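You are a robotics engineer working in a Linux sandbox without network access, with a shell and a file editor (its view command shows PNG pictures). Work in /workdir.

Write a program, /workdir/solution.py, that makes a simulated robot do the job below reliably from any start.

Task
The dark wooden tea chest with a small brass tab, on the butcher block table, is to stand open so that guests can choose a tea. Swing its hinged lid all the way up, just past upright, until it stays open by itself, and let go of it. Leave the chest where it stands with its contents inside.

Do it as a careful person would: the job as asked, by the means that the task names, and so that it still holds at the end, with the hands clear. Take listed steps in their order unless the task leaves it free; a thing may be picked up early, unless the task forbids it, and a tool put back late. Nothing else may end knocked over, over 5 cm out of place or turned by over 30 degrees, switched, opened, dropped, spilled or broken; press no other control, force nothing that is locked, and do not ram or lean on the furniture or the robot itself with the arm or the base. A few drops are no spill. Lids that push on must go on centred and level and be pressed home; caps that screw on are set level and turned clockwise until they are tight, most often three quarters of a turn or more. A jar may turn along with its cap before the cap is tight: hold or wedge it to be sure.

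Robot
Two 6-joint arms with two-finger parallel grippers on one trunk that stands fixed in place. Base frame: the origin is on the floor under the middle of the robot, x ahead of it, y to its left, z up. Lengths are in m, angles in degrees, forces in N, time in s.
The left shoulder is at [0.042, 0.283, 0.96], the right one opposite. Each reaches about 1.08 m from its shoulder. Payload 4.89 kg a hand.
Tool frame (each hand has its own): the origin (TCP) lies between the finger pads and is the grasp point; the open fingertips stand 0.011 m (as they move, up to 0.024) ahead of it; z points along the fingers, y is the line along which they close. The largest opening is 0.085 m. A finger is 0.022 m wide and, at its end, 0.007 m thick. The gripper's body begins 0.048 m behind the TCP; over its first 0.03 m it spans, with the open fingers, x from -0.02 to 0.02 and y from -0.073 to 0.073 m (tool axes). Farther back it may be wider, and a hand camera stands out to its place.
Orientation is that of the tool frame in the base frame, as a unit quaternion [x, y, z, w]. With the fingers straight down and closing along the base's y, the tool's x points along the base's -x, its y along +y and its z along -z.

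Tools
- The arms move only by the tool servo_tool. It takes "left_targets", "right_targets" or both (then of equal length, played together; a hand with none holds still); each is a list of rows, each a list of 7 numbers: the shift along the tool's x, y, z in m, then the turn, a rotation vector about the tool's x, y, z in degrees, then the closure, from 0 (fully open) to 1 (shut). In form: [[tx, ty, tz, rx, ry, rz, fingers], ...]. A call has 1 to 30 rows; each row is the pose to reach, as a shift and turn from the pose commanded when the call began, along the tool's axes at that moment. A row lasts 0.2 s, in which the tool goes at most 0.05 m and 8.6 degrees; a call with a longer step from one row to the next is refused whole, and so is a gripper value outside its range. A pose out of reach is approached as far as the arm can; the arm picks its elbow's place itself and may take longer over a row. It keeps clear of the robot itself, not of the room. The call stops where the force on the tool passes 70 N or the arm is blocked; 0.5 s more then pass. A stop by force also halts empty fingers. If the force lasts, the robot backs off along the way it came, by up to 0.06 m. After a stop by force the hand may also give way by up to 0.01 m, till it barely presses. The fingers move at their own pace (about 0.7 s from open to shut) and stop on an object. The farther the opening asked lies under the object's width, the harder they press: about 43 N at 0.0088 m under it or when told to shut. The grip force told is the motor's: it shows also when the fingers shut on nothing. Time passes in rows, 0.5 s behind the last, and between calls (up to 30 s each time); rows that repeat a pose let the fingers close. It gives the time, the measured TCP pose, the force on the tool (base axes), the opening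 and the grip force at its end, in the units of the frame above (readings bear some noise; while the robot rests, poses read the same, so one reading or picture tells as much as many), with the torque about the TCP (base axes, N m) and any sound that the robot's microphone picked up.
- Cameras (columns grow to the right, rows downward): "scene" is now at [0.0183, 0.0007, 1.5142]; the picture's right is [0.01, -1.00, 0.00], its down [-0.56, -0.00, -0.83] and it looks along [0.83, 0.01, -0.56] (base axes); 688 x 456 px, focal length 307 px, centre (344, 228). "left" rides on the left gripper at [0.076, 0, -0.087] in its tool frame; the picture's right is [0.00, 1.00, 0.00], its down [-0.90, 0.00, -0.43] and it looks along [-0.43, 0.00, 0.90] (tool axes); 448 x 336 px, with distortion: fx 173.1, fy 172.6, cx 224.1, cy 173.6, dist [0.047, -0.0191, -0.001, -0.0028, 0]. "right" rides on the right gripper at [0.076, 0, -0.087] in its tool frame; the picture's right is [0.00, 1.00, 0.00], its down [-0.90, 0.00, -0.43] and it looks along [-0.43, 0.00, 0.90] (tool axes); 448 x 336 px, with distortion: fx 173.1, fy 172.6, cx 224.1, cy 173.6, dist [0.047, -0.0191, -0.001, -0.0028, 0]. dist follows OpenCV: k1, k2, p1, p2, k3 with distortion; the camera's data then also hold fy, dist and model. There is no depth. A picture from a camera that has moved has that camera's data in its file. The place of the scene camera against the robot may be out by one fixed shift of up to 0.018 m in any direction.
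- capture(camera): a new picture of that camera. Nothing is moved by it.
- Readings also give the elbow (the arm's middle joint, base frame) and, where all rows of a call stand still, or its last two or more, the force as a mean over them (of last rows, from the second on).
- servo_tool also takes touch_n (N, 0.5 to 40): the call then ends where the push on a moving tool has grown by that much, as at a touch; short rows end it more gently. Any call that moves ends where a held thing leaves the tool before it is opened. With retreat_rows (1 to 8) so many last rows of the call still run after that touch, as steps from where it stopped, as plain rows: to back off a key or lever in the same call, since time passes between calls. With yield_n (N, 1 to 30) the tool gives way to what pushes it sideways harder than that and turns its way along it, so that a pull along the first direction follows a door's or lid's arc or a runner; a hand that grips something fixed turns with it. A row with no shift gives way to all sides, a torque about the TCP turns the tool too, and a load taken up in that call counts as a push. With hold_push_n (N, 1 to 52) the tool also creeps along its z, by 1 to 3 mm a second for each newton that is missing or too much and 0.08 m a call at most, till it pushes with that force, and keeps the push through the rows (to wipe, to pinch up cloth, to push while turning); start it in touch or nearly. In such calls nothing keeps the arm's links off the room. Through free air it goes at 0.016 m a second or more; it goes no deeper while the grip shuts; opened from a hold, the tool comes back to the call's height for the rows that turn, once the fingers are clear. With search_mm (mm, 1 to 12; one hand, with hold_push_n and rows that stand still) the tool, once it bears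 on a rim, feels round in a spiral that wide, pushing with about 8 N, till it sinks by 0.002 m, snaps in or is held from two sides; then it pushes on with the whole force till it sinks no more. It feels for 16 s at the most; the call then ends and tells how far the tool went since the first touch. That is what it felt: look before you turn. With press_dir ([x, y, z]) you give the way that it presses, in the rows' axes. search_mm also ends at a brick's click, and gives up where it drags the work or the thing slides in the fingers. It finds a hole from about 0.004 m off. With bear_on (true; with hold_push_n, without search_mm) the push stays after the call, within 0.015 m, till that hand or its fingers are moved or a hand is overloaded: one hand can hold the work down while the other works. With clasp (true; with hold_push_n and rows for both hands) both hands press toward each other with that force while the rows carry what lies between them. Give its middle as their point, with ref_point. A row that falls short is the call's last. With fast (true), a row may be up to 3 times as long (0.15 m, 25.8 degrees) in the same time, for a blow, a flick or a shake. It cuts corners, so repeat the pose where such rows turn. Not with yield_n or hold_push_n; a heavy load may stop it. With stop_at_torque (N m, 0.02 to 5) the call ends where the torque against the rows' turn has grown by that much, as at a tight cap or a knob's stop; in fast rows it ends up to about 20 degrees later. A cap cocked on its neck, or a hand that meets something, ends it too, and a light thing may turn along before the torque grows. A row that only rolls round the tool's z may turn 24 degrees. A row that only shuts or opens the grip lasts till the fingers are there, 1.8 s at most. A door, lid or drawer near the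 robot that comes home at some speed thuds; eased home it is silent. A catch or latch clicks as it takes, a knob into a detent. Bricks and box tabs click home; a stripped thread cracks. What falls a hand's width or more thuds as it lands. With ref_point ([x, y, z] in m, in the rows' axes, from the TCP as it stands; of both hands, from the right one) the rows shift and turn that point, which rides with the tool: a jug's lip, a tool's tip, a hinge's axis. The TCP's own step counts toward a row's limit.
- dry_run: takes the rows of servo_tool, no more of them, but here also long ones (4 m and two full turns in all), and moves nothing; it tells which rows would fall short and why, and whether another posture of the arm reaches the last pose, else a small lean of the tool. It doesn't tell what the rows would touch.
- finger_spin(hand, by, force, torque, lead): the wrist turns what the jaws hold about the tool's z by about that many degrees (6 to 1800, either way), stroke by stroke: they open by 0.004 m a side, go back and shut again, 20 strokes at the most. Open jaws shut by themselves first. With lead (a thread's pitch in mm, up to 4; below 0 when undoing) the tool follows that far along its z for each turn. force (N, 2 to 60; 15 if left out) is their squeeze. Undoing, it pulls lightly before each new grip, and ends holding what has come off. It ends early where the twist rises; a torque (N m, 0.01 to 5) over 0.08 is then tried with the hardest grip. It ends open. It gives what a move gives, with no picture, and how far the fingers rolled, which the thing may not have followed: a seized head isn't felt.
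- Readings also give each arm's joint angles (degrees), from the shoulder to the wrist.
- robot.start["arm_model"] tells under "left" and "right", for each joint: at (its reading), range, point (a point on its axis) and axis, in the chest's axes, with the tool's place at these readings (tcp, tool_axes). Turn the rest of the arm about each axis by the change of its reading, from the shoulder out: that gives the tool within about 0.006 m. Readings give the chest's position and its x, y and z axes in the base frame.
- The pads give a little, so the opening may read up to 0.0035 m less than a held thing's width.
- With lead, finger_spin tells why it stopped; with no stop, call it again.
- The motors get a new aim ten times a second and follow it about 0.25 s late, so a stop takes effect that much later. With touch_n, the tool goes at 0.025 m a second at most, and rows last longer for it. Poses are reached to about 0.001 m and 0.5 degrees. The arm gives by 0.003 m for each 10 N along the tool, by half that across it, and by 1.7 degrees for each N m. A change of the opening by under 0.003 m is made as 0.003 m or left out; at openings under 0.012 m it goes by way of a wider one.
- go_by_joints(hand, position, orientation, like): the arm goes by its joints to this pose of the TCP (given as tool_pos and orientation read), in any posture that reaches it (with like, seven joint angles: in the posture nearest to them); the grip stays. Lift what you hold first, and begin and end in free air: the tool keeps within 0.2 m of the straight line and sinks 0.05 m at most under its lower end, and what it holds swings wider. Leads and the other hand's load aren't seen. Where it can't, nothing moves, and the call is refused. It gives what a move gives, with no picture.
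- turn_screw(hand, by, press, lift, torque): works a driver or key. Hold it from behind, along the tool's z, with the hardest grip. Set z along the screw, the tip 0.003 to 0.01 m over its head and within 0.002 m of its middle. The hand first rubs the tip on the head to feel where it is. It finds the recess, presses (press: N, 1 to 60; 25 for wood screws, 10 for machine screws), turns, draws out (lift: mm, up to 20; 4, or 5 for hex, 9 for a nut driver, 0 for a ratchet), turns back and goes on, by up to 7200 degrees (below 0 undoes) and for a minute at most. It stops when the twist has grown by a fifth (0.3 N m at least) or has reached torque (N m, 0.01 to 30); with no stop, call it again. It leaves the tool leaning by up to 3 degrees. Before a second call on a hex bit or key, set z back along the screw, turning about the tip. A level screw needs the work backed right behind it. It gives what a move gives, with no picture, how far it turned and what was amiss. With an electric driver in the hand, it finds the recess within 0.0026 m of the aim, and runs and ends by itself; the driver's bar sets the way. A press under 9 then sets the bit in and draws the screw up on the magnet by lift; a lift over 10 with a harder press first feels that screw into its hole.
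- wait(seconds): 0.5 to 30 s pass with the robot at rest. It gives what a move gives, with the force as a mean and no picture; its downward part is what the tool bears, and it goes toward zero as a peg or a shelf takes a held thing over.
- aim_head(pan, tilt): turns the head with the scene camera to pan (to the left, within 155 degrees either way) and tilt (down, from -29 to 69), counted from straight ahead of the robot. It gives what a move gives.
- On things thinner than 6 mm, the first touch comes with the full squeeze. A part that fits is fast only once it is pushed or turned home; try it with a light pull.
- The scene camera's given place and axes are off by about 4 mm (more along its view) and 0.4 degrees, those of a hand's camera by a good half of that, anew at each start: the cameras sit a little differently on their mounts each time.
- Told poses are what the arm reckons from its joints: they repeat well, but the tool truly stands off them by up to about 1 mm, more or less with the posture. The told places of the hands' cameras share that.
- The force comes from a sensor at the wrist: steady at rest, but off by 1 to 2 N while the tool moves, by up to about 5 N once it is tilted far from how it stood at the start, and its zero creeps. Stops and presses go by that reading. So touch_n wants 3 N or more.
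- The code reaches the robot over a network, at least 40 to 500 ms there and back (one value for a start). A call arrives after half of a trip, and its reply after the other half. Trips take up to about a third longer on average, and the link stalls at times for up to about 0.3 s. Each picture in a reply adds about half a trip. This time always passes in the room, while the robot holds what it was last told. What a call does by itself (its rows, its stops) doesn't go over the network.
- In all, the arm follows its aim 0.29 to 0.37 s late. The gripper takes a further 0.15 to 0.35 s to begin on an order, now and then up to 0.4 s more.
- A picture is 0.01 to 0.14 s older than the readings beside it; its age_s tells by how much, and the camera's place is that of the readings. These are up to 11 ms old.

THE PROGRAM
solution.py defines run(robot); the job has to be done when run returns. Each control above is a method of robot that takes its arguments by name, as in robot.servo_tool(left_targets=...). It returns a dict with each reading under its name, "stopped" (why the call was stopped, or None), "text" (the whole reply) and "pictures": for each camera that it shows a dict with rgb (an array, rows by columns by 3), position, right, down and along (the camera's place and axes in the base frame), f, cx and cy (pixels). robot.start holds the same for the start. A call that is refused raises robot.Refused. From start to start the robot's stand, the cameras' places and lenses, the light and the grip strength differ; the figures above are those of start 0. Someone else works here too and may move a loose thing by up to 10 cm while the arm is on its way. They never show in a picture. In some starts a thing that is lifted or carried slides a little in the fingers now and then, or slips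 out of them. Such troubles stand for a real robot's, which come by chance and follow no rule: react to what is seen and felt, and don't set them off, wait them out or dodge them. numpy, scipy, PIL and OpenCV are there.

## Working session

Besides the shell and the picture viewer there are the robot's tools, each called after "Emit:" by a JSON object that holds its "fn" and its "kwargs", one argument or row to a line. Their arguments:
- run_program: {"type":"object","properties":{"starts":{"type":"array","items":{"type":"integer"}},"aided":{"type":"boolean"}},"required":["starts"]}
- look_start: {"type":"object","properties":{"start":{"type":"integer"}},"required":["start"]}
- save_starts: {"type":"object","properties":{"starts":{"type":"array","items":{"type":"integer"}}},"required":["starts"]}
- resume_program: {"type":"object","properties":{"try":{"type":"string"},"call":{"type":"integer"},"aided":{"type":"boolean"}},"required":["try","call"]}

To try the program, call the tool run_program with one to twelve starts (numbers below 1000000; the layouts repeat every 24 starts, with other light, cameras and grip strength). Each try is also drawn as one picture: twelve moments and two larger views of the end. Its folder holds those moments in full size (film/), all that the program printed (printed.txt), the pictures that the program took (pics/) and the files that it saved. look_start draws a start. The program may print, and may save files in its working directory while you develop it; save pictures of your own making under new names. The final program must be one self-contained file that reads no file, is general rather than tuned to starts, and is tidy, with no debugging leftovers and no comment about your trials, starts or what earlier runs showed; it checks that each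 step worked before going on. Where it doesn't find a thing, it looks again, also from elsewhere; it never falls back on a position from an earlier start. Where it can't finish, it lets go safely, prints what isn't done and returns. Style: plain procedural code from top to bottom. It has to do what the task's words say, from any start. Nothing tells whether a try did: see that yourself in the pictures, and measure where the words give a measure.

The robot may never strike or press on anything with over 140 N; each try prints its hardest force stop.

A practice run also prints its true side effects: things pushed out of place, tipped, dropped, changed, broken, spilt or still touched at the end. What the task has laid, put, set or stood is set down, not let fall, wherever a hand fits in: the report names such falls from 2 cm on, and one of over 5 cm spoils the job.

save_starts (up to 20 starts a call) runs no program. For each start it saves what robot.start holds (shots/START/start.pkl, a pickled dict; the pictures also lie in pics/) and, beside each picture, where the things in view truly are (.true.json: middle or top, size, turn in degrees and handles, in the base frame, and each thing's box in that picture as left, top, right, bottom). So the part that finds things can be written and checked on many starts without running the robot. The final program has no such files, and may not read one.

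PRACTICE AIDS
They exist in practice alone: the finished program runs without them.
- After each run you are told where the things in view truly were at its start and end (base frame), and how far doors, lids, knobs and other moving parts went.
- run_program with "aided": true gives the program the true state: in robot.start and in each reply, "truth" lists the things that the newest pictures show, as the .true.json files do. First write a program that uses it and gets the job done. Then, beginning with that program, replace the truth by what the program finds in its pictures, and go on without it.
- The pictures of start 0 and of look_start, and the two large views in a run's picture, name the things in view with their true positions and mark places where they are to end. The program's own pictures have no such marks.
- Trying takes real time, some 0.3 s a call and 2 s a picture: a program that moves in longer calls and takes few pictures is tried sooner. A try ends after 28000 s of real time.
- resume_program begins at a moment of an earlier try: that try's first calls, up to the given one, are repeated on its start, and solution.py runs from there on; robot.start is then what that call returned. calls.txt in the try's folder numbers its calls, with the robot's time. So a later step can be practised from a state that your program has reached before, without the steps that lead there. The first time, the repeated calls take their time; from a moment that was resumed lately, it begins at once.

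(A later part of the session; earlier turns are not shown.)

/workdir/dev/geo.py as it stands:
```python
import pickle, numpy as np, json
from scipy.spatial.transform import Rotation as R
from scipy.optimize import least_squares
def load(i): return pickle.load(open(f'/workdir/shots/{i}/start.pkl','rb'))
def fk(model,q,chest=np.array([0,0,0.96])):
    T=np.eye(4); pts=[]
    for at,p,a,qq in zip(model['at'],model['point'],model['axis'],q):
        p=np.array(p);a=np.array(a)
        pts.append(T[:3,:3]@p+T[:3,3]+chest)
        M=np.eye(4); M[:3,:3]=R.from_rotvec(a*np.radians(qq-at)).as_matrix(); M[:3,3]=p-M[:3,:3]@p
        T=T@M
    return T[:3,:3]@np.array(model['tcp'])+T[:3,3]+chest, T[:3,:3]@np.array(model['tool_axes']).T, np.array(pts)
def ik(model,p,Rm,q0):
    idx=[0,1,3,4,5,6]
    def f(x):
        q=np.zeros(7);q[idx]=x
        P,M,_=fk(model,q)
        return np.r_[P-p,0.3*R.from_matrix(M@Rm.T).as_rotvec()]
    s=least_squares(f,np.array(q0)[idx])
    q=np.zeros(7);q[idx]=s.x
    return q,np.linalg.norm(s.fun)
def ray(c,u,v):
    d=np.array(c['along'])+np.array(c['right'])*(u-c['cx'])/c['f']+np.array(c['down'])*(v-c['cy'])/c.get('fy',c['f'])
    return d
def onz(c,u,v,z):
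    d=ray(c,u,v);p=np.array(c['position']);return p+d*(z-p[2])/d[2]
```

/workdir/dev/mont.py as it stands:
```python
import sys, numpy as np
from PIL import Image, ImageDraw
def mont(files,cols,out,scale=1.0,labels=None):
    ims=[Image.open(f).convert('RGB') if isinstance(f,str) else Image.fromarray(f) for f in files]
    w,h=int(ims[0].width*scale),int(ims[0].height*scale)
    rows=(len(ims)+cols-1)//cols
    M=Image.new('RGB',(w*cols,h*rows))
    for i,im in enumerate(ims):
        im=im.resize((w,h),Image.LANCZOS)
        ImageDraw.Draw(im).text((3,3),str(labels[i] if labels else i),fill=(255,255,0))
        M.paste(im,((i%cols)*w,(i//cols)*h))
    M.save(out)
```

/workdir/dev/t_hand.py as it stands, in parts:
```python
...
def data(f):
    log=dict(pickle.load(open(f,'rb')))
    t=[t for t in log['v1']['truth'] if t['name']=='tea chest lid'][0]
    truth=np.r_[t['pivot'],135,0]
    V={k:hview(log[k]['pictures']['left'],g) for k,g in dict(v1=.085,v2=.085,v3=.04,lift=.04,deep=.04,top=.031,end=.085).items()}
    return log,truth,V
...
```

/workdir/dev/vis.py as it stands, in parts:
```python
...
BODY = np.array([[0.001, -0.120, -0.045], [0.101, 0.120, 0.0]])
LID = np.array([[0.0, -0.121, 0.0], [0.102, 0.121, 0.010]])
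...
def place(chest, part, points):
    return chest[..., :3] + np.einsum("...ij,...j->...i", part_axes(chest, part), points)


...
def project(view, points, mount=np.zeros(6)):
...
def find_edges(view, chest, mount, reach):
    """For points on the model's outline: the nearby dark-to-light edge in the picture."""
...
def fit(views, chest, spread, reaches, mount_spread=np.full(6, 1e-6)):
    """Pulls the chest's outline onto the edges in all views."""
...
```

View /workdir/dev/m1.png

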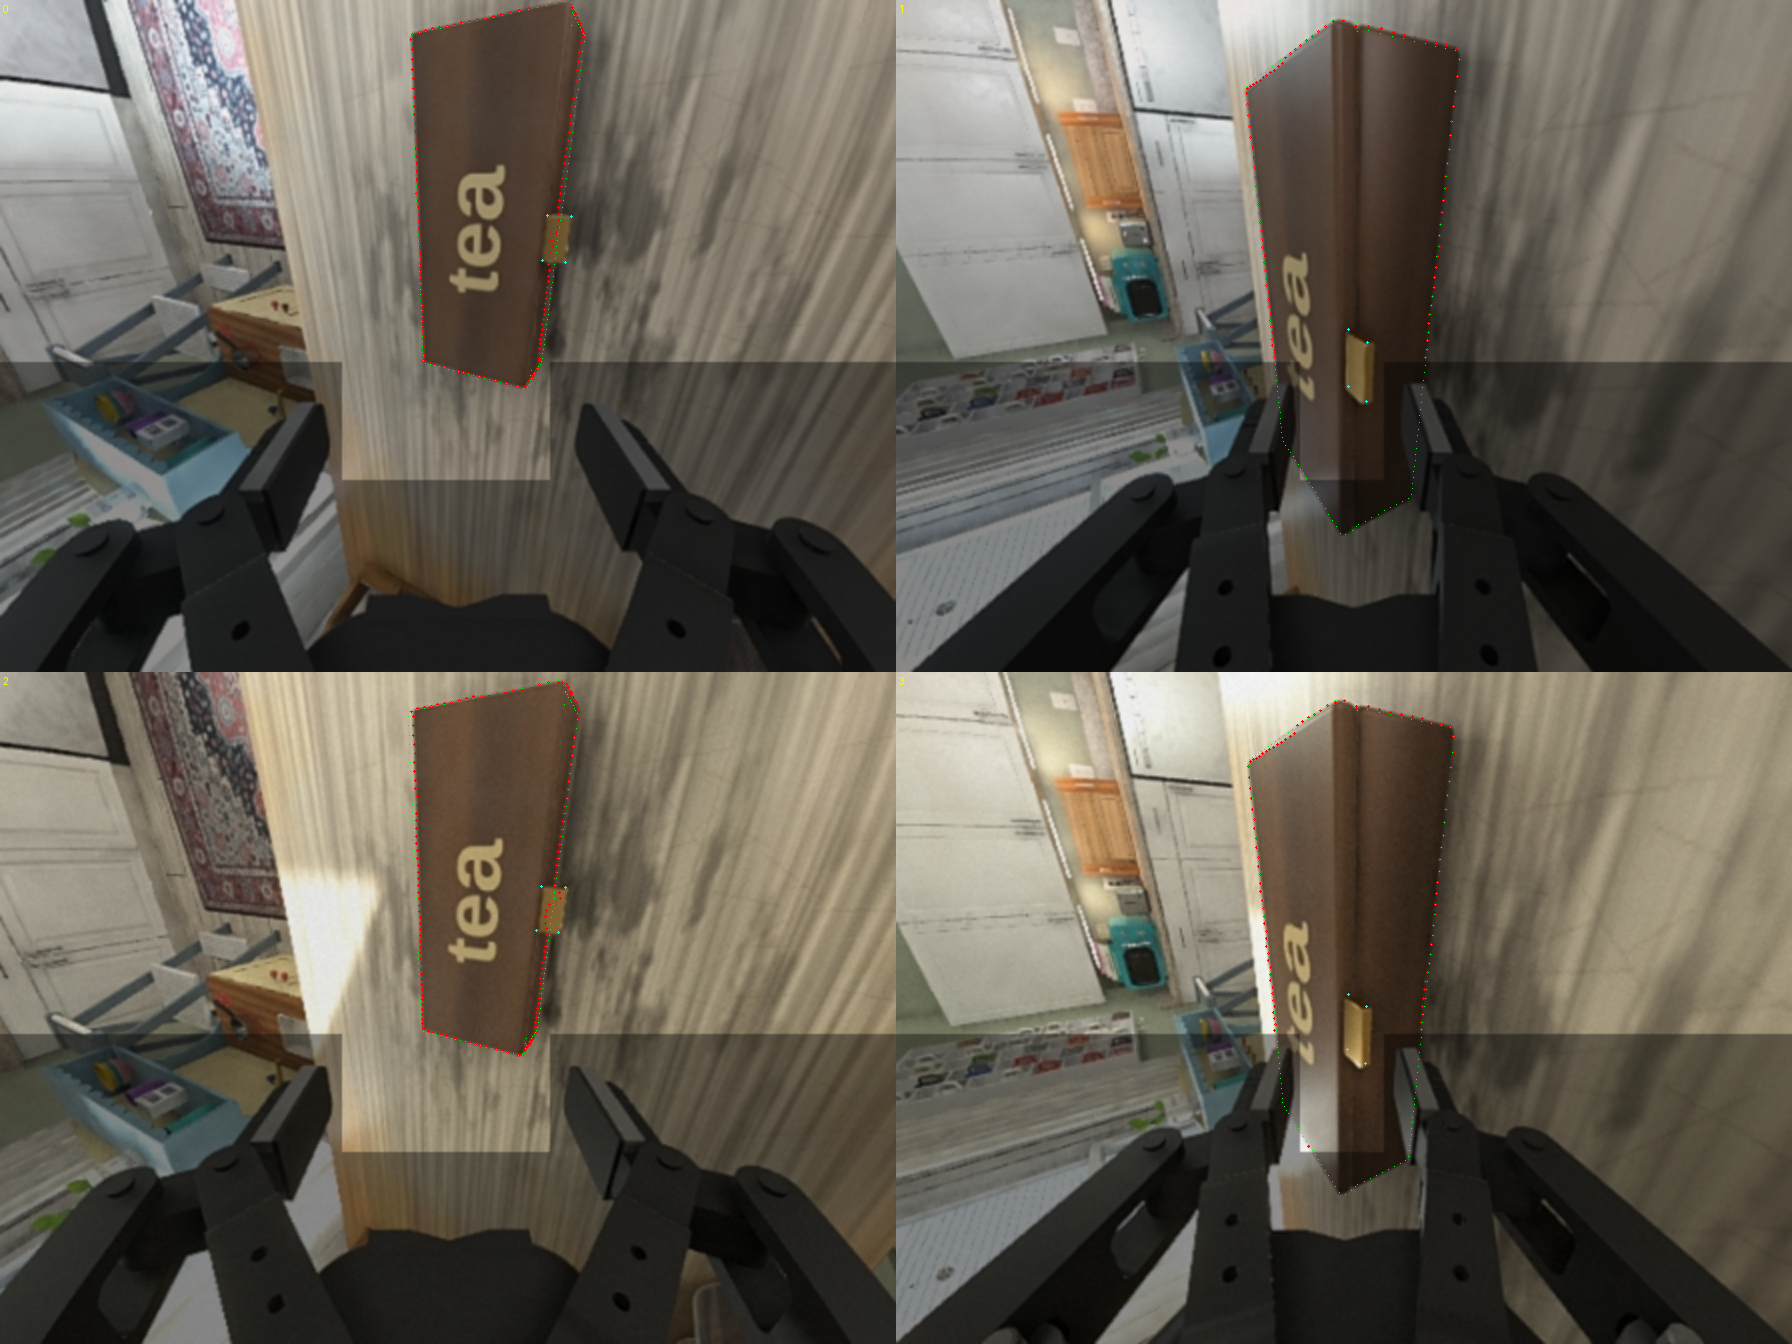

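```bash
cd /workdir; cat > dev/t_glob.py <<'E'
import sys; sys.path.insert(0,'/workdir/dev')
from t_hand import *
PIV=np.array([[0.8282,-0.0502],[0.8282,0.0205],[0.7928,-0.0148],[0.8635,-0.0148]])
D=[]
for f in sorted(glob.glob('/workdir/runs/005_*/log.pkl')):
    log,truth,V=data(f)
    truth[:2]=PIV[np.argmin(np.linalg.norm(PIV-truth[:2],axis=1))]
    E=[]
    for k in ['v1','v2','v3','end']:
        tr=truth.copy(); tr[4]=100 if k=='end' else 0
        c,m=fit([V[k]],tr,[.01,.01,.01,3,1e-6],[6,3,2])
        for e in find_edges(V[k],c,m,2): E.append((k,V[k],tr,*e))
    D.append((f,E))
def warp(local,part,g):
    box=(BODY,LID)[part]; d=g[5*part:5*part+5]*1e-3
    lo=box[0]+[d[0],-d[2],d[3]]; hi=box[1]+[d[1],d[2],d[4]]
    return lo+(local-box[0])/(box[1]-box[0])*(hi-lo)
def res(x,show=False,usef=1):
    g=x[:10]; out=[g/5]
    for i,(f,E) in enumerate(D):
        m=x[10+8*i:18+8*i]; mount=np.r_[m[:3]*1e-3,m[3:6]]
        out.append(m/[3,3,4,.4,.4,.4,usef,.3])
        for k,v,tr,part,local,e,nn,w in E:
            p=project(v,place(tr,part,warp(local,part,g)),mount); p=v['centre']+(p-v['centre'])*(1+m[6]/100)
            r=w*(((p-e)*nn).sum(1)+m[7])/0.6
            if show and len(r): print(k,part,round(float(np.median(np.abs(r[w>.5])))*.6,2),end=' | ')
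            out.append(np.sign(r)*np.sqrt(np.log1p(r*r))*.5)
        if show: print('\n',f[-20:],m.round(2))
    return np.concatenate(out)
for usef in (1e-3,1):
    s=least_squares(res,np.zeros(10+8*len(D)),kwargs=dict(usef=usef),method='lm')
    print(s.cost,s.x[:10].round(2)); res(s.x,True)
E
python3 dev/t_glob.py
python3 -c "
import sys,glob,pickle; sys.path.insert(0,'dev')
from mont import *
ims=[];lab=[]
for s in [1,14,18,2,20,3]:
    log=dict(pickle.load(open(f'runs/005_start{s}/log.pkl','rb')))
    for k in ['v1','v3']:
        ims.append(log[k]['pictures']['left']['rgb'][170:336,110:340]);lab.append(f'{s} {k}')
mont(ims,4,'dev/m1.png',2,lab)"
```

```text
228.1340179654545 [-3.59 -3.18  0.   -2.01 -1.76  1.57 -1.92 -1.86  1.76 -1.26]
v1 0 0.83 | v1 1 0.27 | v2 0 0.29 | v2 1 0.12 | v3 0 0.21 | v3 1 0.4 | end 0 0.41 | end 1 0.13 | 
 s/005_start1/log.pkl [-0.56 -0.24  1.58 -0.02  0.06  0.12  0.    0.05]
v1 0 1.24 | v1 1 0.26 | v2 0 0.25 | v2 1 0.29 | v3 0 0.22 | v3 1 0.52 | end 0 0.45 | end 1 0.2 | 
 /005_start14/log.pkl [ 0.32  3.55 -4.79 -0.14  0.09 -0.07 -0.    0.05]
v1 0 0.38 | v1 1 0.18 | v2 0 0.23 | v2 1 0.22 | v3 0 0.19 | v3 1 0.19 | end 0 0.6 | end 1 0.15 | 
 /005_start18/log.pkl [ 0.84 -3.09 -1.9   0.19 -0.1   0.01 -0.   -0.22]
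v1 0 0.67 | v1 1 0.22 | v2 0 0.26 | v2 1 0.17 | v3 0 0.17 | v3 1 0.11 | end 0 0.58 | end 1 0.19 | 
 s/005_start2/log.pkl [ 0.77 -2.16 -3.16 -0.22 -0.43 -0.08  0.   -0.06]
v1 0 0.27 | v1 1 0.63 | v2 0 0.55 | v2 1 0.21 | v3 0 0.29 | v3 1 0.64 | end 0 0.88 | end 1 0.37 | 
 /005_start20/log.pkl [-5.42  5.16  6.1   0.31  0.59  0.16  0.    0.1 ]
v1 0 0.5 | v1 1 0.28 | v2 0 0.3 | v2 1 0.11 | v3 0 0.14 | v3 1 0.18 | end 0 0.44 | end 1 0.3 | 
 s/005_start3/log.pkl [ 1.51 -0.7  -2.68  0.37  0.16  0.14 -0.    0.06]
227.4500469486038 [-3.51 -3.16 -0.   -1.97 -1.73  1.57 -1.93 -1.86  1.75 -1.24]
v1 0 0.85 | v1 1 0.26 | v2 0 0.3 | v2 1 0.11 | v3 0 0.21 | v3 1 0.38 | end 0 0.4 | end 1 0.15 | 
 s/005_start1/log.pkl [-0.63  0.1   1.1   0.04  0.07  0.13  0.27  0.04]
v1 0 1.25 | v1 1 0.25 | v2 0 0.24 | v2 1 0.28 | v3 0 0.22 | v3 1 0.52 | end 0 0.46 | end 1 0.18 | 
 /005_start14/log.pkl [ 0.38  3.01 -3.99 -0.24  0.07 -0.08 -0.46  0.08]
v1 0 0.39 | v1 1 0.18 | v2 0 0.23 | v2 1 0.22 | v3 0 0.19 | v3 1 0.19 | end 0 0.6 | end 1 0.15 | 
 /005_start18/log.pkl [ 0.8  -3.09 -1.89  0.18 -0.09  0.01 -0.02 -0.21]
v1 0 0.68 | v1 1 0.21 | v2 0 0.26 | v2 1 0.17 | v3 0 0.16 | v3 1 0.12 | end 0 0.6 | end 1 0.19 | 
 s/005_start2/log.pkl [ 0.71 -1.99 -3.39 -0.19 -0.42 -0.07  0.11 -0.07]
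v1 0 0.26 | v1 1 0.62 | v2 0 0.56 | v2 1 0.2 | v3 0 0.27 | v3 1 0.65 | end 0 0.89 | end 1 0.36 | 
 /005_start20/log.pkl [-5.48  5.24  5.99  0.32  0.6   0.17  0.06  0.09]
v1 0 0.47 | v1 1 0.28 | v2 0 0.32 | v2 1 0.1 | v3 0 0.15 | v3 1 0.19 | end 0 0.46 | end 1 0.28 | 
 s/005_start3/log.pkl [ 1.52 -1.07 -2.1   0.3   0.16  0.14 -0.36  0.09]
```

View /workdir/dev/m1.png

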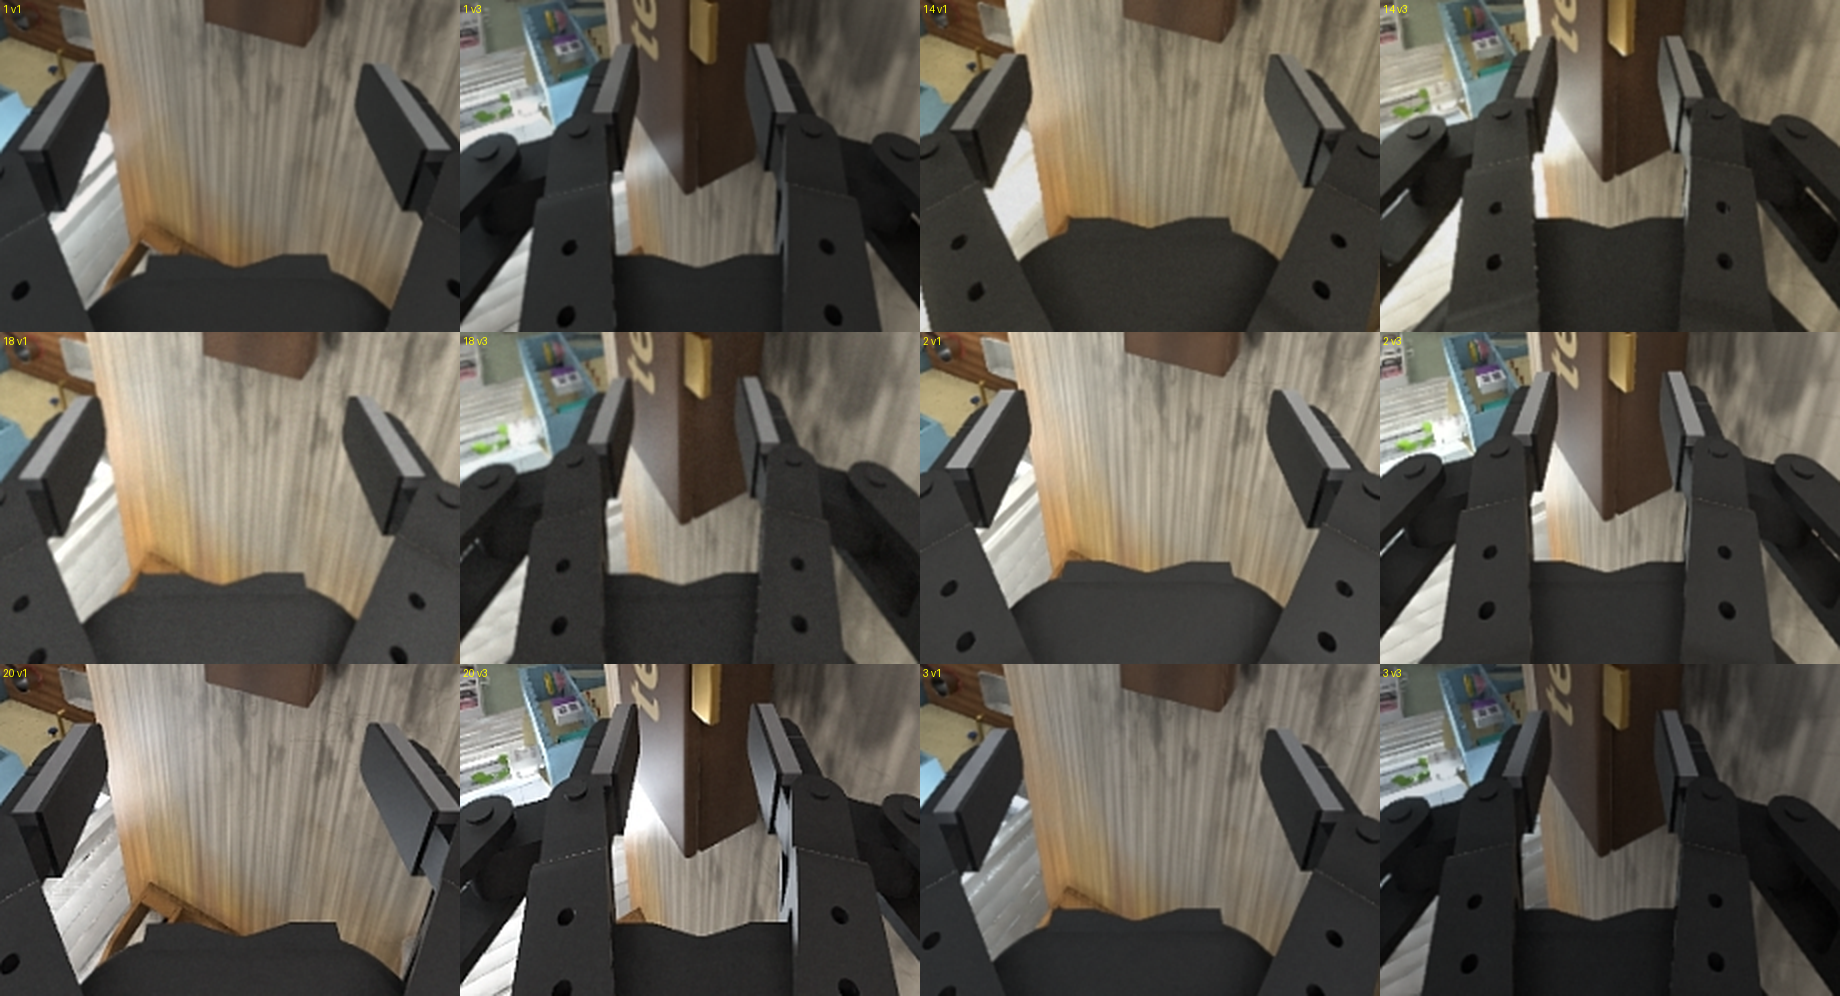

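```bash
cd /workdir; python3 - <<'E'
import sys; sys.path.insert(0,'dev')
from geo import *
np.set_printoptions(precision=4,suppress=True,linewidth=150)
M=[]
for i in range(24):
  for h in ['left','right']:
    d=load(i);p=d['pictures'][h];Q=R.from_quat(d[h+'_orientation']).as_matrix()
    M.append(np.r_[Q.T@(p['position']-d[h+'_tool_pos']),Q.T@p['along'],Q.T@p['right'],p['f'],p['cx'],p['cy'],d[h+'_opening']])
M=np.array(M);print(M.mean(0));print(M.std(0))
E
cat > dev/vis.py <<'E'
import cv2
import numpy as np
from scipy.ndimage import map_coordinates, maximum_filter, uniform_filter1d
from scipy.optimize import least_squares
from scipy.spatial.transform import Rotation

UP = np.array([0.0, 0.0, 1.0])
BODY = np.array([[0.001, -0.120, -0.045], [0.101, 0.120, 0.0]])
LID = np.array([[0.0, -0.121, 0.0], [0.102, 0.121, 0.010]])
TAB_MIDDLE = np.array([0.110, 0.0, 0.005])
E
python3 - <<'E'
print(open('/workdir/dev/vis.py').read())
E
```

```text
[  0.0756  -0.0001  -0.0872  -0.4303  -0.0001   0.9027  -0.0003   1.      -0.0001 173.1    224.1    173.6      0.0852]
[0.0012 0.0012 0.0002 0.0008 0.001  0.0004 0.0008 0.     0.001  0.     0.     0.     0.0001]
import cv2
import numpy as np
from scipy.ndimage import map_coordinates, maximum_filter, uniform_filter1d
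from scipy.optimize import least_squares
from scipy.spatial.transform import Rotation

UP = np.array([0.0, 0.0, 1.0])
BODY = np.array([[0.001, -0.120, -0.045], [0.101, 0.120, 0.0]])
LID = np.array([[0.0, -0.121, 0.0], [0.102, 0.121, 0.010]])
TAB_MIDDLE = np.array([0.110, 0.0, 0.005])
```

```bash
cd /workdir; cat > dev/vis.py <<'E'
import cv2
import numpy as np
from scipy.ndimage import map_coordinates, maximum_filter, uniform_filter1d
from scipy.optimize import least_squares
from scipy.spatial.transform import Rotation

UP = np.array([0.0, 0.0, 1.0])
BODY = np.array([[0.001, -0.120, -0.045], [0.101, 0.120, 0.0]])
LID = np.array([[0.0, -0.120, 0.0], [0.102, 0.120, 0.010]])
TAB_MIDDLE = np.array([0.110, 0.0, 0.005])
BEVEL = 0.002
PAD_HALF_WIDTH, PAD_TIP_OPEN = 0.011, 0.011


def part_axes(chest, part):
    """Axes (as columns) of the body (part 0) or the lid (part 1)."""
    yaw, angle = np.radians(chest[..., 3]), np.radians(chest[..., 4]) * part
    cy, sy, ca, sa = np.cos(yaw), np.sin(yaw), np.cos(angle), np.sin(angle)
    rows = [cy * ca, -sy, -cy * sa, sy * ca, cy, -sy * sa, sa, 0 * sa, ca]
    return np.stack(rows, -1).reshape(np.shape(yaw) + (3, 3))


def place(chest, part, points):
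    return chest[..., :3] + np.einsum("...ij,...j->...i", part_axes(chest, part), points)


def make_view(picture, tool=None, opening=0.085):
    rgb = cv2.GaussianBlur(picture["rgb"].astype(np.float32), (0, 0), 0.7) + 6.0
    red, green, blue = rgb[..., 0], rgb[..., 1], rgb[..., 2]
    view = {
        "eye": np.array(picture["position"], float),
        "axes": np.column_stack([picture["right"], picture["down"], picture["along"]]),
        "focal": np.array([picture["f"], picture.get("fy", picture["f"])]),
        "centre": np.array([picture["cx"], picture["cy"]]) - 0.5,
        "dist": np.array(picture.get("dist", np.zeros(5)), float),
        "pale": 2.0 * np.log(green) - np.log(red),
        "tone": green - 0.4 * red,
        "bright": (red + green + blue) / 3,
        "yellow": green - blue,
        "free": np.ones(green.shape, np.float32),
        "rgb": picture["rgb"], "tool": tool, "opening": opening,
    }
    if tool is not None:
        position, axes = tool
        tips = [[0.011, -opening / 2, 0.024], [0.011, opening / 2, 0.024], [0.02, 0.0, -0.025]]
        left, right, palm = project(view, position + np.array(tips) @ axes.T).astype(int)
        view["free"][left[1] - 6:, :left[0] + 8] = 0
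        view["free"][right[1] - 6:, right[0] - 8:] = 0
        view["free"][palm[1] + 25:] = 0
    return view


def project(view, points, mount=np.zeros(6)):
    local = (points - view["eye"]) @ view["axes"] - mount[:3]
    local = local @ Rotation.from_rotvec(mount[3:], degrees=True).as_matrix()
    x, y = np.clip(np.moveaxis(local[..., :2], -1, 0) / np.maximum(local[..., 2], 1e-3), -1.8, 1.8)
    k1, k2, p1, p2, k3 = view["dist"]
    r2 = x * x + y * y
    radial = 1 + r2 * (k1 + r2 * (k2 + r2 * k3))
    u = x * radial + 2 * p1 * x * y + p2 * (r2 + 2 * x * x)
    v = y * radial + 2 * p2 * x * y + p1 * (r2 + 2 * y * y)
    return np.stack([u, v], -1) * view["focal"] + view["centre"]


def sample(view, layer, pixels):
    return map_coordinates(view[layer], [pixels[..., 1], pixels[..., 0]], order=1,
                           mode="constant" if layer == "free" else "nearest")


def edge_points(box, spacing):
    """Points along the twelve edges of a box, and the normals of the two faces that meet there."""
    found = []
    for k in range(3):
        i, j = (k + 1) % 3, (k + 2) % 3
        count = int(round((box[1, k] - box[0, k]) / spacing))
        for along in box[0, k] + (np.arange(count) + 0.5) * (box[1, k] - box[0, k]) / max(count, 1):
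            for si in (0, 1):
                for sj in (0, 1):
                    entry = np.zeros((3, 3))
                    entry[0, [k, i, j]] = along, box[si, i], box[sj, j]
                    entry[1, i], entry[2, j] = 2 * si - 1, 2 * sj - 1
                    found.append(entry)
    return np.moveaxis(np.array(found), 1, 0)


def outline(view, chest, part):
    """The points of a part's contour that stand against the background, and the way out from each."""
    box, other = (BODY, LID) if part == 0 else (LID, BODY)
    points, face_a, face_b = edge_points(box + [[BEVEL], [-BEVEL]], 0.005)
    axes, other_axes = part_axes(chest, part), part_axes(chest, 1 - part)
    sight = (view["eye"] - chest[:3]) @ axes - points
    rim = ((sight * face_a).sum(1) > 0) != ((sight * face_b).sum(1) > 0)
    outward = np.cross(np.cross(face_a, face_b), sight)
    outward *= (np.sign((outward * (face_a + face_b)).sum(1)) / np.linalg.norm(outward, axis=1))[:, None]
    points = points + BEVEL * outward
    eye = (view["eye"] - chest[:3]) @ other_axes
    rays = (points + 0.004 * outward) @ axes.T @ other_axes - eye + 1e-12
    ends = (other[:, None] - eye) / rays
    keep = rim & (ends.min(0).max(1) > ends.max(0).min(1))
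    return points[keep], outward[keep]


def pad_outline(view):
    """Points on the ends and the far sides of the two open finger pads, and the way out from each."""
    position, axes = view["tool"]
    points, outward = [], []
    for y in (-view["opening"] / 2, view["opening"] / 2):
        for share in np.linspace(0.12, 0.88, 12):
            points += [[(2 * share - 1) * PAD_HALF_WIDTH, y, PAD_TIP_OPEN], [-PAD_HALF_WIDTH, y, PAD_TIP_OPEN - 0.03 * share]]
            outward += [[0.0, 0.0, 1.0], [-1.0, 0.0, 0.0]]
    points, outward = position + np.array(points) @ axes.T, np.array(outward) @ axes.T
    outward = np.cross(np.cross(outward, axes[:, 1]), points - view["eye"])
    outward *= (np.sign(((view["eye"] - points) @ axes[:, 1])) * 0 + 1)[:, None]
    outward *= -np.sign(((points - position) @ axes[:, 1]) * (outward @ axes[:, 1]))[:, None] / np.linalg.norm(outward, axis=1, keepdims=True)
    return points, outward


def contrast(view, chest, parts=(0, 1), mount=np.zeros(6)):
    """How much darker and redder the picture is just inside the chest's outline than outside: up to 1."""
    gap = max(0.003, 1.5 * np.linalg.norm(chest[:3] - view["eye"]) / view["focal"][0])
    steps, free = [], []
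    for part in parts:
        points, outward = outline(view, chest, part)
        inner, outer = (project(view, place(chest, part, points + side * outward), mount) for side in (-gap, gap))
        steps += list(np.tanh((sample(view, "pale", outer) - sample(view, "pale", inner)) / 0.3))
        free += list(sample(view, "free", inner) * sample(view, "free", outer))
    return np.dot(steps, free) / max(sum(free), 0.6 * len(free), 1.0)


def find_edges(view, points, beyond, mount, reach, masked=True):
    """For points on a contour: the strongest dark-to-light edge within reach pixels, its normal and its weight."""
    offsets = np.arange(-reach - 1.5, reach + 1.6, 0.5)
    pixels = project(view, points, mount)
    normal = project(view, beyond, mount) - pixels
    normal /= np.linalg.norm(normal, axis=1, keepdims=True) + 1e-9
    line = pixels[:, None] + offsets[:, None] * normal[:, None]
    tone = sample(view, "tone", line)
    rise = tone[:, 4:] - tone[:, :-4]
    level = sample(view, "bright", line)[:, 2:-2]
    best = 1 + np.argmax((rise / np.sqrt(level))[:, 1:-1], axis=1)
    rows = np.arange(len(best))
    before, peak, after = (rise[rows, best + k] for k in (-1, 0, 1))
    shift = np.clip(0.5 * (after - before) / np.maximum(2 * peak - before - after, 1e-6), -2, 2)
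    weight = np.clip(peak / level[rows, best] / 0.12, 0, 1)
    if masked:
        weight *= sample(view, "free", line).min(1) > 0.99
    return pixels + (offsets[best + 2] + 0.5 * shift)[:, None] * normal, normal, weight
E
cat > dev/t_hand.py <<'E'
import sys,json,time,pickle,glob; sys.path.insert(0,'/workdir/dev')
import vis
from vis import *
from mont import mont
np.set_printoptions(precision=3,suppress=True,linewidth=170)
PIV=np.array([[0.8282,-0.0502],[0.8282,0.0205],[0.7928,-0.0148],[0.8635,-0.0148]])
def hview(p,g,start):
    s=start['pictures']['left']; Q0=Rotation.from_quat(start['left_orientation']).as_matrix()
    ax=lambda p: np.column_stack([p['right'],p['down'],p['along']])
    C=Q0.T@ax(s); cam=Q0.T@(s['position']-start['left_tool_pos'])
    Q=ax(p)@C.T
    return make_view(p,(p['position']-Q@cam,Q),g)
def data(f):
    log=dict(pickle.load(open(f,'rb')))
    t=[t for t in log['v1']['truth'] if t['name']=='tea chest lid'][0]
    truth=np.r_[t['pivot'],135,0]
    truth[:2]=PIV[np.argmin(np.linalg.norm(PIV-truth[:2],axis=1))]
    V={k:hview(log[k]['pictures']['left'],g,log['start']) for k,g in dict(start=.085,v1=.085,v2=.085,v3=.04,lift=.04,deep=.04,top=.031,end=.085).items()}
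    return log,truth,V
def err(c,truth): return (part_axes(truth,0).T@(c[:3]-truth[:3])*1000).round(1),round(float(c[3]-truth[3]),1)
E
cat > dev/t_glob.py <<'E'
import sys; sys.path.insert(0,'/workdir/dev')
from t_hand import *
D=[data(f)+(f,) for f in sorted(glob.glob('/workdir/runs/005_*/log.pkl'))]
B0,L0=BODY.copy(),LID.copy()
def setg(g):
    g=g*1e-3
    vis.BODY=B0+[[g[0],-g[2],g[3]],[g[1],g[2],0]]; vis.LID=L0+[[g[4],-g[6],g[7]],[g[5],g[6],g[8]]]
    vis.BEVEL=0.002+g[9]; vis.PAD_HALF_WIDTH=0.011+g[10]; vis.PAD_TIP_OPEN=0.011+g[11]
NG=13
def pts(v,tr,part,g):
    if part==2:
        v['opening']=0.085+g[12]*1e-3
        p,o=pad_outline(v); return p,p+o*1e-3
    p,o=outline(v,tr,part); return place(tr,part,p),place(tr,part,p+o*1e-3)
x=np.zeros(NG+6*len(D))
def mnt(x,i): m=x[NG+6*i:NG+6*i+6]; return np.r_[m[:3]*1e-3,m[3:]]
for reach in [12,8,5,3,2,2,2]:
    E=[];setg(x[:NG])
    for i,(log,truth,V,f) in enumerate(D):
        for k in ['v1','v2','v3','end']:
            tr=truth.copy(); tr[4]=100 if k=='end' else 0
            for part in (0,1,2):
                if part==2 and k=='v3': continue
                p,b=pts(V[k],tr,part,x[:NG]); J=[]
                for j in range(NG):
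                    g=x[:NG].copy(); g[j]+=1e-4; setg(g); p2=pts(V[k],tr,part,g)[0]; J.append((p2-p)/1e-4 if len(p2)==len(p) else 0*p)
                setg(x[:NG])
                E.append((i,k,part,V[k],p,np.array(J),*find_edges(V[k],p,b,mnt(x,i),reach,part<2)))
    g0=x[:NG].copy(); soft=max(.6,reach/4)
    def res(x,show=False):
        out=[x[:NG]/2]+[x[NG:]/np.tile([3,3,4,.3,.3,.3],len(D))]
        for i,k,part,v,p,J,e,nn,w in E:
            r=w*((project(v,p+np.tensordot(x[:NG]-g0,J,1),mnt(x,i))-e)*nn).sum(1)/soft
            if show: print(k,part,round(float(np.median(np.abs(r[w>.5])))*soft,2),end=' | ' if (k,part)!=('end',2) else '\n')
            out.append(np.sign(r)*np.sqrt(np.log1p(r*r))*.5)
        return np.concatenate(out)
    s=least_squares(res,x,method='lm',max_nfev=600); x=s.x
    print(reach,s.cost,x[:NG].round(2))
res(x,True); print(x[NG:].reshape(-1,6).round(2))
ims=[]
for i in (1,4):
  for kk in ['v1','v2']:
    v=D[i][2][kk];K=2
    im=cv2.resize(v['rgb'],None,fx=K,fy=K,interpolation=cv2.INTER_CUBIC)
    for ii,k,part,v,p,J,e,nn,w in E:
        if ii==i and k==kk:
            for q,ww in zip(e,w):
                if ww>0.1: cv2.circle(im,tuple(((q+.5)*K-.5).round().astype(int)),1,(255,0,0),-1)
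            for q in project(v,p,mnt(x,i)): cv2.circle(im,tuple(((q+.5)*K-.5).round().astype(int)),0,(0,255,0),-1)
    ims.append(im[:,200:700])
mont(ims,4,'/workdir/dev/m1.png')
E
time python3 dev/t_glob.py
```

```text
12 133.3036226683563 [-0.77 -4.92  1.94 -4.32  1.52 -1.77 -0.17  0.66 -1.18 -2.27  0.42 -1.24  1.27]
8 193.74374330872644 [-2.94 -5.64  1.77 -3.04  2.5  -2.74 -0.72  1.86 -2.25 -5.81  0.44 -1.05  1.4 ]
5 371.20708073636627 [ -0.2   -6.47  -0.97  -0.65   4.52  -4.46  -2.91   3.93  -4.78 -10.99  -0.08   0.61   0.31]
3 681.2871401091228 [  1.84  -7.09  -2.6    0.59   5.69  -5.51  -4.18   5.05  -6.07 -14.25  -0.21   1.49   0.  ]
2 820.9195769942804 [  3.13  -8.25  -4.64   1.26   5.74  -5.2   -6.02   6.33  -7.04 -15.73  -0.78   3.85  -1.22]
2 807.0058864895284 [  3.13  -8.58  -5.22   1.58   5.63  -5.05  -6.41   7.01  -7.33 -16.19  -1.06   4.4   -1.57]
2 783.1014993059488 [  2.96  -8.79  -5.21   1.37   5.46  -4.83  -6.39   7.18  -7.31 -16.01  -1.09   4.53  -1.66]
v1 0 0.33 | v1 1 0.14 | v1 2 0.22 | v2 0 0.64 | v2 1 0.5 | v2 2 0.16 | v3 0 1.75 | v3 1 0.76 | end 0 0.7 | end 1 0.25 | end 2 0.14
v1 0 0.3 | v1 1 0.15 | v1 2 0.29 | v2 0 0.62 | v2 1 0.63 | v2 2 0.29 | v3 0 1.46 | v3 1 0.35 | end 0 0.72 | end 1 0.27 | end 2 0.24
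v1 0 0.49 | v1 1 0.29 | v1 2 0.21 | v2 0 0.49 | v2 1 0.52 | v2 2 0.27 | v3 0 1.65 | v3 1 1.48 | end 0 0.58 | end 1 0.26 | end 2 0.24
v1 0 0.5 | v1 1 0.22 | v1 2 0.19 | v2 0 0.55 | v2 1 0.52 | v2 2 0.3 | v3 0 1.99 | v3 1 1.32 | end 0 0.48 | end 1 0.2 | end 2 0.26
v1 0 0.57 | v1 1 0.19 | v1 2 0.29 | v2 0 0.72 | v2 1 0.45 | v2 2 0.28 | v3 0 1.24 | v3 1 1.7 | end 0 0.99 | end 1 0.25 | end 2 0.33
v1 0 0.45 | v1 1 0.27 | v1 2 0.3 | v2 0 0.58 | v2 1 0.38 | v2 2 0.36 | v3 0 1.88 | v3 1 1.18 | end 0 0.46 | end 1 0.44 | end 2 0.29
[[-0.38 -3.61  8.77 -0.26  0.24  0.02]
 [ 1.4  -0.71  2.28 -0.54  0.14 -0.26]
 [-1.34 -3.05  4.09  0.41  0.43  0.04]
 [-1.96 -3.35  3.38 -0.14  0.24  0.01]
 [-3.06  0.33 13.58 -0.17  0.2  -0.19]
 [-0.17 -4.5   4.47  0.02  0.59  0.16]]
real	0m39.605s
user	0m38.960s
sys	0m0.517s
```

View /workdir/dev/m1.png

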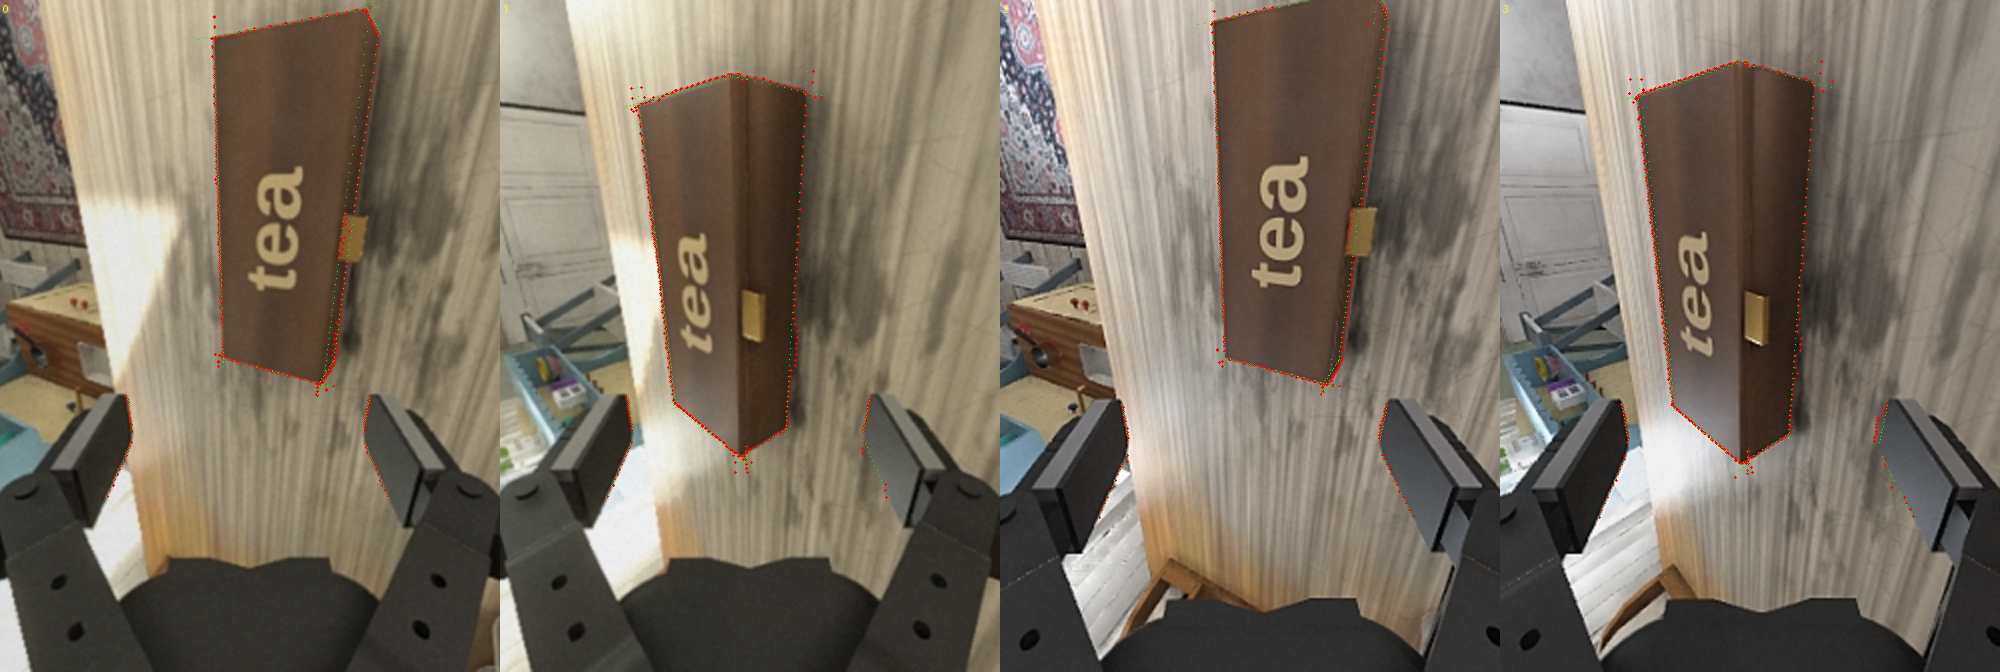

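```bash
cd /workdir; cat >> dev/vis.py <<'E'


def fit(views, chest, spread, reaches, mount=np.zeros(6), mount_spread=np.full(6, 1e-6), pads=(), pad_weight=1.0):
    """Pulls the chest's outline onto the edges in all views."""
    start = np.r_[chest, mount]
    spread = np.r_[spread, mount_spread]
    change = np.zeros(11)

    def misses(change):
        now = start + change * spread
        rows = []
        for view, part, points, edge, normal, weight in edges:
            points = points if part is None else place(now[:5], part, points)
            rows.append(weight * ((project(view, points, now[5:]) - edge) * normal).sum(1))
        miss = np.concatenate(rows) / softness
        return np.r_[np.sign(miss) * np.sqrt(np.log1p(miss ** 2)) * 0.5, change]

    for reach in reaches:
        now = start + change * spread
        edges = []
        for view in views:
            for part in (0, 1):
                points, outward = outline(view, now[:5], part)
                edges.append((view, part, points, *find_edges(view, place(now[:5], part, points), place(now[:5], part, points + 0.001 * outward), now[5:], reach)))
        for view in pads:
            points, outward = pad_outline(view)
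            edges.append((view, None, points, *find_edges(view, points, points + 0.001 * outward, now[5:], reach, False)))
        softness = max(0.6, reach / 4)
        change = least_squares(misses, change, method="lm", max_nfev=100).x
    now = start + change * spread
    return now[:5], now[5:]
E
cat > dev/t2.py <<'E'
import sys; sys.path.insert(0,'/workdir/dev')
from t_hand import *
D=[data(f)+(f,) for f in sorted(glob.glob('/workdir/runs/005_*/log.pkl'))]
MS=np.array([.003,.003,.004,.25,.25,.25]); sp=[.01,.01,.01,3,1e-6]
ims=[]
for log,truth,V,f in D:
    print(f)
    for ks in (['start'],['v1'],['v2'],['end']):
        _,m=fit([],truth,sp,[12,8,4,2],mount_spread=MS*[1,1,1,.01,.01,.01],pads=[V[k] for k in ks]); print('   pads',ks,(m[:3]*1000).round(1),m[3:].round(2))
    _,m=fit([],truth,sp,[12,8,4,2],mount_spread=MS*[1,1,1,.01,.01,.01],pads=[V[k] for k in ['v1','v2']])
    for ks in (['v1'],['v2'],['v3'],['v1','v2','v3']):
        c,_=fit([V[k] for k in ks],truth,sp,[6,3,2],m); print('   ',ks,err(c,truth))
    c,m=fit([V[k] for k in ks],truth,sp,[6,3,2],m,MS,[V['v1'],V['v2']]); print('    joint',err(c,truth),(m[:3]*1000).round(1),m[3:].round(2))
    c,m=fit([V[k] for k in ks],truth,[1e-6]*5,[6,3,2],m,MS); print('    true mount',(m[:3]*1000).round(1),m[3:].round(2))
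E
python3 dev/t2.py
```

```text
/workdir/runs/005_start1/log.pkl
   pads ['start'] [-0.  -1.   2.7] [0. 0. 0.]
   pads ['v1'] [ 0.1 -1.   2.9] [ 0.  0. -0.]
   pads ['v2'] [ 0.1 -0.9  2.6] [0. 0. 0.]
   pads ['end'] [ 0.1 -1.1  2.8] [0. 0. 0.]
    ['v1'] (array([-1.5,  0.6, -3.5]), -0.1)
    ['v2'] (array([-1.9, -0. , -2.4]), 0.1)
    ['v3'] (array([-1.9, -0.7, -2.9]), 0.8)
    ['v1', 'v2', 'v3'] (array([-2. ,  0. , -2.6]), 0.2)
    joint (array([-2.1, -0. , -2.3]), 0.2) [ 0.2 -1.   2.7] [-0.04 -0.08 -0.07]
    true mount [-1.1  0.8 -0.1] [ 0.02  0.1  -0.01]
/workdir/runs/005_start14/log.pkl
   pads ['start'] [ 1.9  2.1 -3.9] [-0.  0. -0.]
   pads ['v1'] [ 1.9  1.9 -3.7] [-0.  0. -0.]
   pads ['v2'] [ 1.9  2.  -3.7] [-0.  0. -0.]
   pads ['end'] [ 1.9  2.1 -4.3] [-0.  0.  0.]
    ['v1'] (array([-1. ,  1.9, -4.5]), -0.3)
    ['v2'] (array([-2. ,  1.9, -3.9]), -0.2)
    ['v3'] (array([-1.6,  0.5, -4.1]), 0.6)
    ['v1', 'v2', 'v3'] (array([-2.1,  1.6, -4. ]), -0.0)
    joint (array([-2.2,  1.4, -3.4]), 0.2) [ 1.9  1.7 -3.9] [-0.09 -0.07 -0.25]
    true mount [-0.4  4.8 -6.7] [-0.11  0.17 -0.18]
/workdir/runs/005_start18/log.pkl
   pads ['start'] [-0.4 -1.2 -1.5] [ 0. -0.  0.]
   pads ['v1'] [-0.4 -1.2 -1.7] [0. 0. 0.]
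   pads ['v2'] [-0.5 -1.3 -1.6] [ 0. -0. -0.]
   pads ['end'] [-0.4 -1.2 -1.6] [ 0. -0. -0.]
    ['v1'] (array([-0.9, -3. , -2.3]), 0.0)
    ['v2'] (array([-2.2, -2.7, -0.9]), 0.1)
    ['v3'] (array([-2.2, -2.3, -0.9]), 0.2)
    ['v1', 'v2', 'v3'] (array([-1.9, -2.7, -0.9]), 0.3)
    joint (array([-2.1, -1.6, -0.8]), 0.1) [-0.4 -0.8 -1.9] [ 0.3  -0.04 -0.04]
    true mount [-0.  -0.8 -4.6] [ 0.38  0.02 -0.08]
/workdir/runs/005_start2/log.pkl
   pads ['start'] [-1.5 -0.5 -2.6] [ 0. -0. -0.]
   pads ['v1'] [-1.5 -0.6 -2.6] [ 0. -0. -0.]
   pads ['v2'] [-1.5 -0.5 -2.6] [ 0. -0. -0.]
   pads ['end'] [-1.4 -0.5 -3.3] [-0. -0. -0.]
    ['v1'] (array([-0.8, -0.3, -2.5]), -0.0)
    ['v2'] (array([-2.1, -0.7, -2.2]), 0.2)
    ['v3'] (array([-3. , -0.8, -1.8]), 0.3)
    ['v1', 'v2', 'v3'] (array([-2.1, -0.8, -1.7]), 0.2)
    joint (array([-2.5, -1. , -0.7]), 0.1) [-0.7 -0.5 -2.8] [-0.06 -0.4  -0.15]
    true mount [ 0.2 -0.3 -5.5] [-0.07 -0.37 -0.17]
/workdir/runs/005_start20/log.pkl
   pads ['start'] [-2.6  3.1  7.5] [-0. -0.  0.]
   pads ['v1'] [-2.5  3.1  7.2] [-0. -0.  0.]
   pads ['v2'] [ 0.9  0.1 -2.7] [-0.  0. -0.]
   pads ['end'] [-2.6  3.   7. ] [-0. -0.  0.]
    ['v1'] (array([-3.7, -4.5, -9. ]), -0.2)
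    ['v2'] (array([-0.3, -0.3, -1.1]), -0.1)
    ['v3'] (array([ 0.4, -1. , -0.6]), 0.2)
    ['v1', 'v2', 'v3'] (array([-0.3, -0.4, -1. ]), -0.0)
    joint (array([ 0.1, -0.9, -0.8]), 0.0) [-2.5  3.1  7. ] [-0.1  -0.01  0.02]
    true mount [-3.1  2.9  6. ] [-0.06  0.   -0.06]
/workdir/runs/005_start3/log.pkl
   pads ['start'] [ 1.  -2.5 -1.8] [0. 0. 0.]
   pads ['v1'] [ 1.  -2.6 -1.6] [0. 0. 0.]
   pads ['v2'] [ 1.  -2.5 -1.4] [ 0.  0. -0.]
   pads ['end'] [ 1.  -2.5 -1.8] [ 0.  0. -0.]
    ['v1'] (array([-2. , -0.9, -2.6]), -0.1)
    ['v2'] (array([-2.4, -1. , -0.9]), 0.2)
    ['v3'] (array([-2.4, -0.8, -0.9]), 0.4)
    ['v1', 'v2', 'v3'] (array([-2.4, -1. , -0.9]), 0.3)
    joint (array([-2.5,  0. , -0.8]), 0.2) [ 1.  -2.  -1.7] [ 0.27 -0.02 -0.04]
    true mount [ 1.5 -0.2 -4. ] [ 0.37  0.05 -0.03]
```

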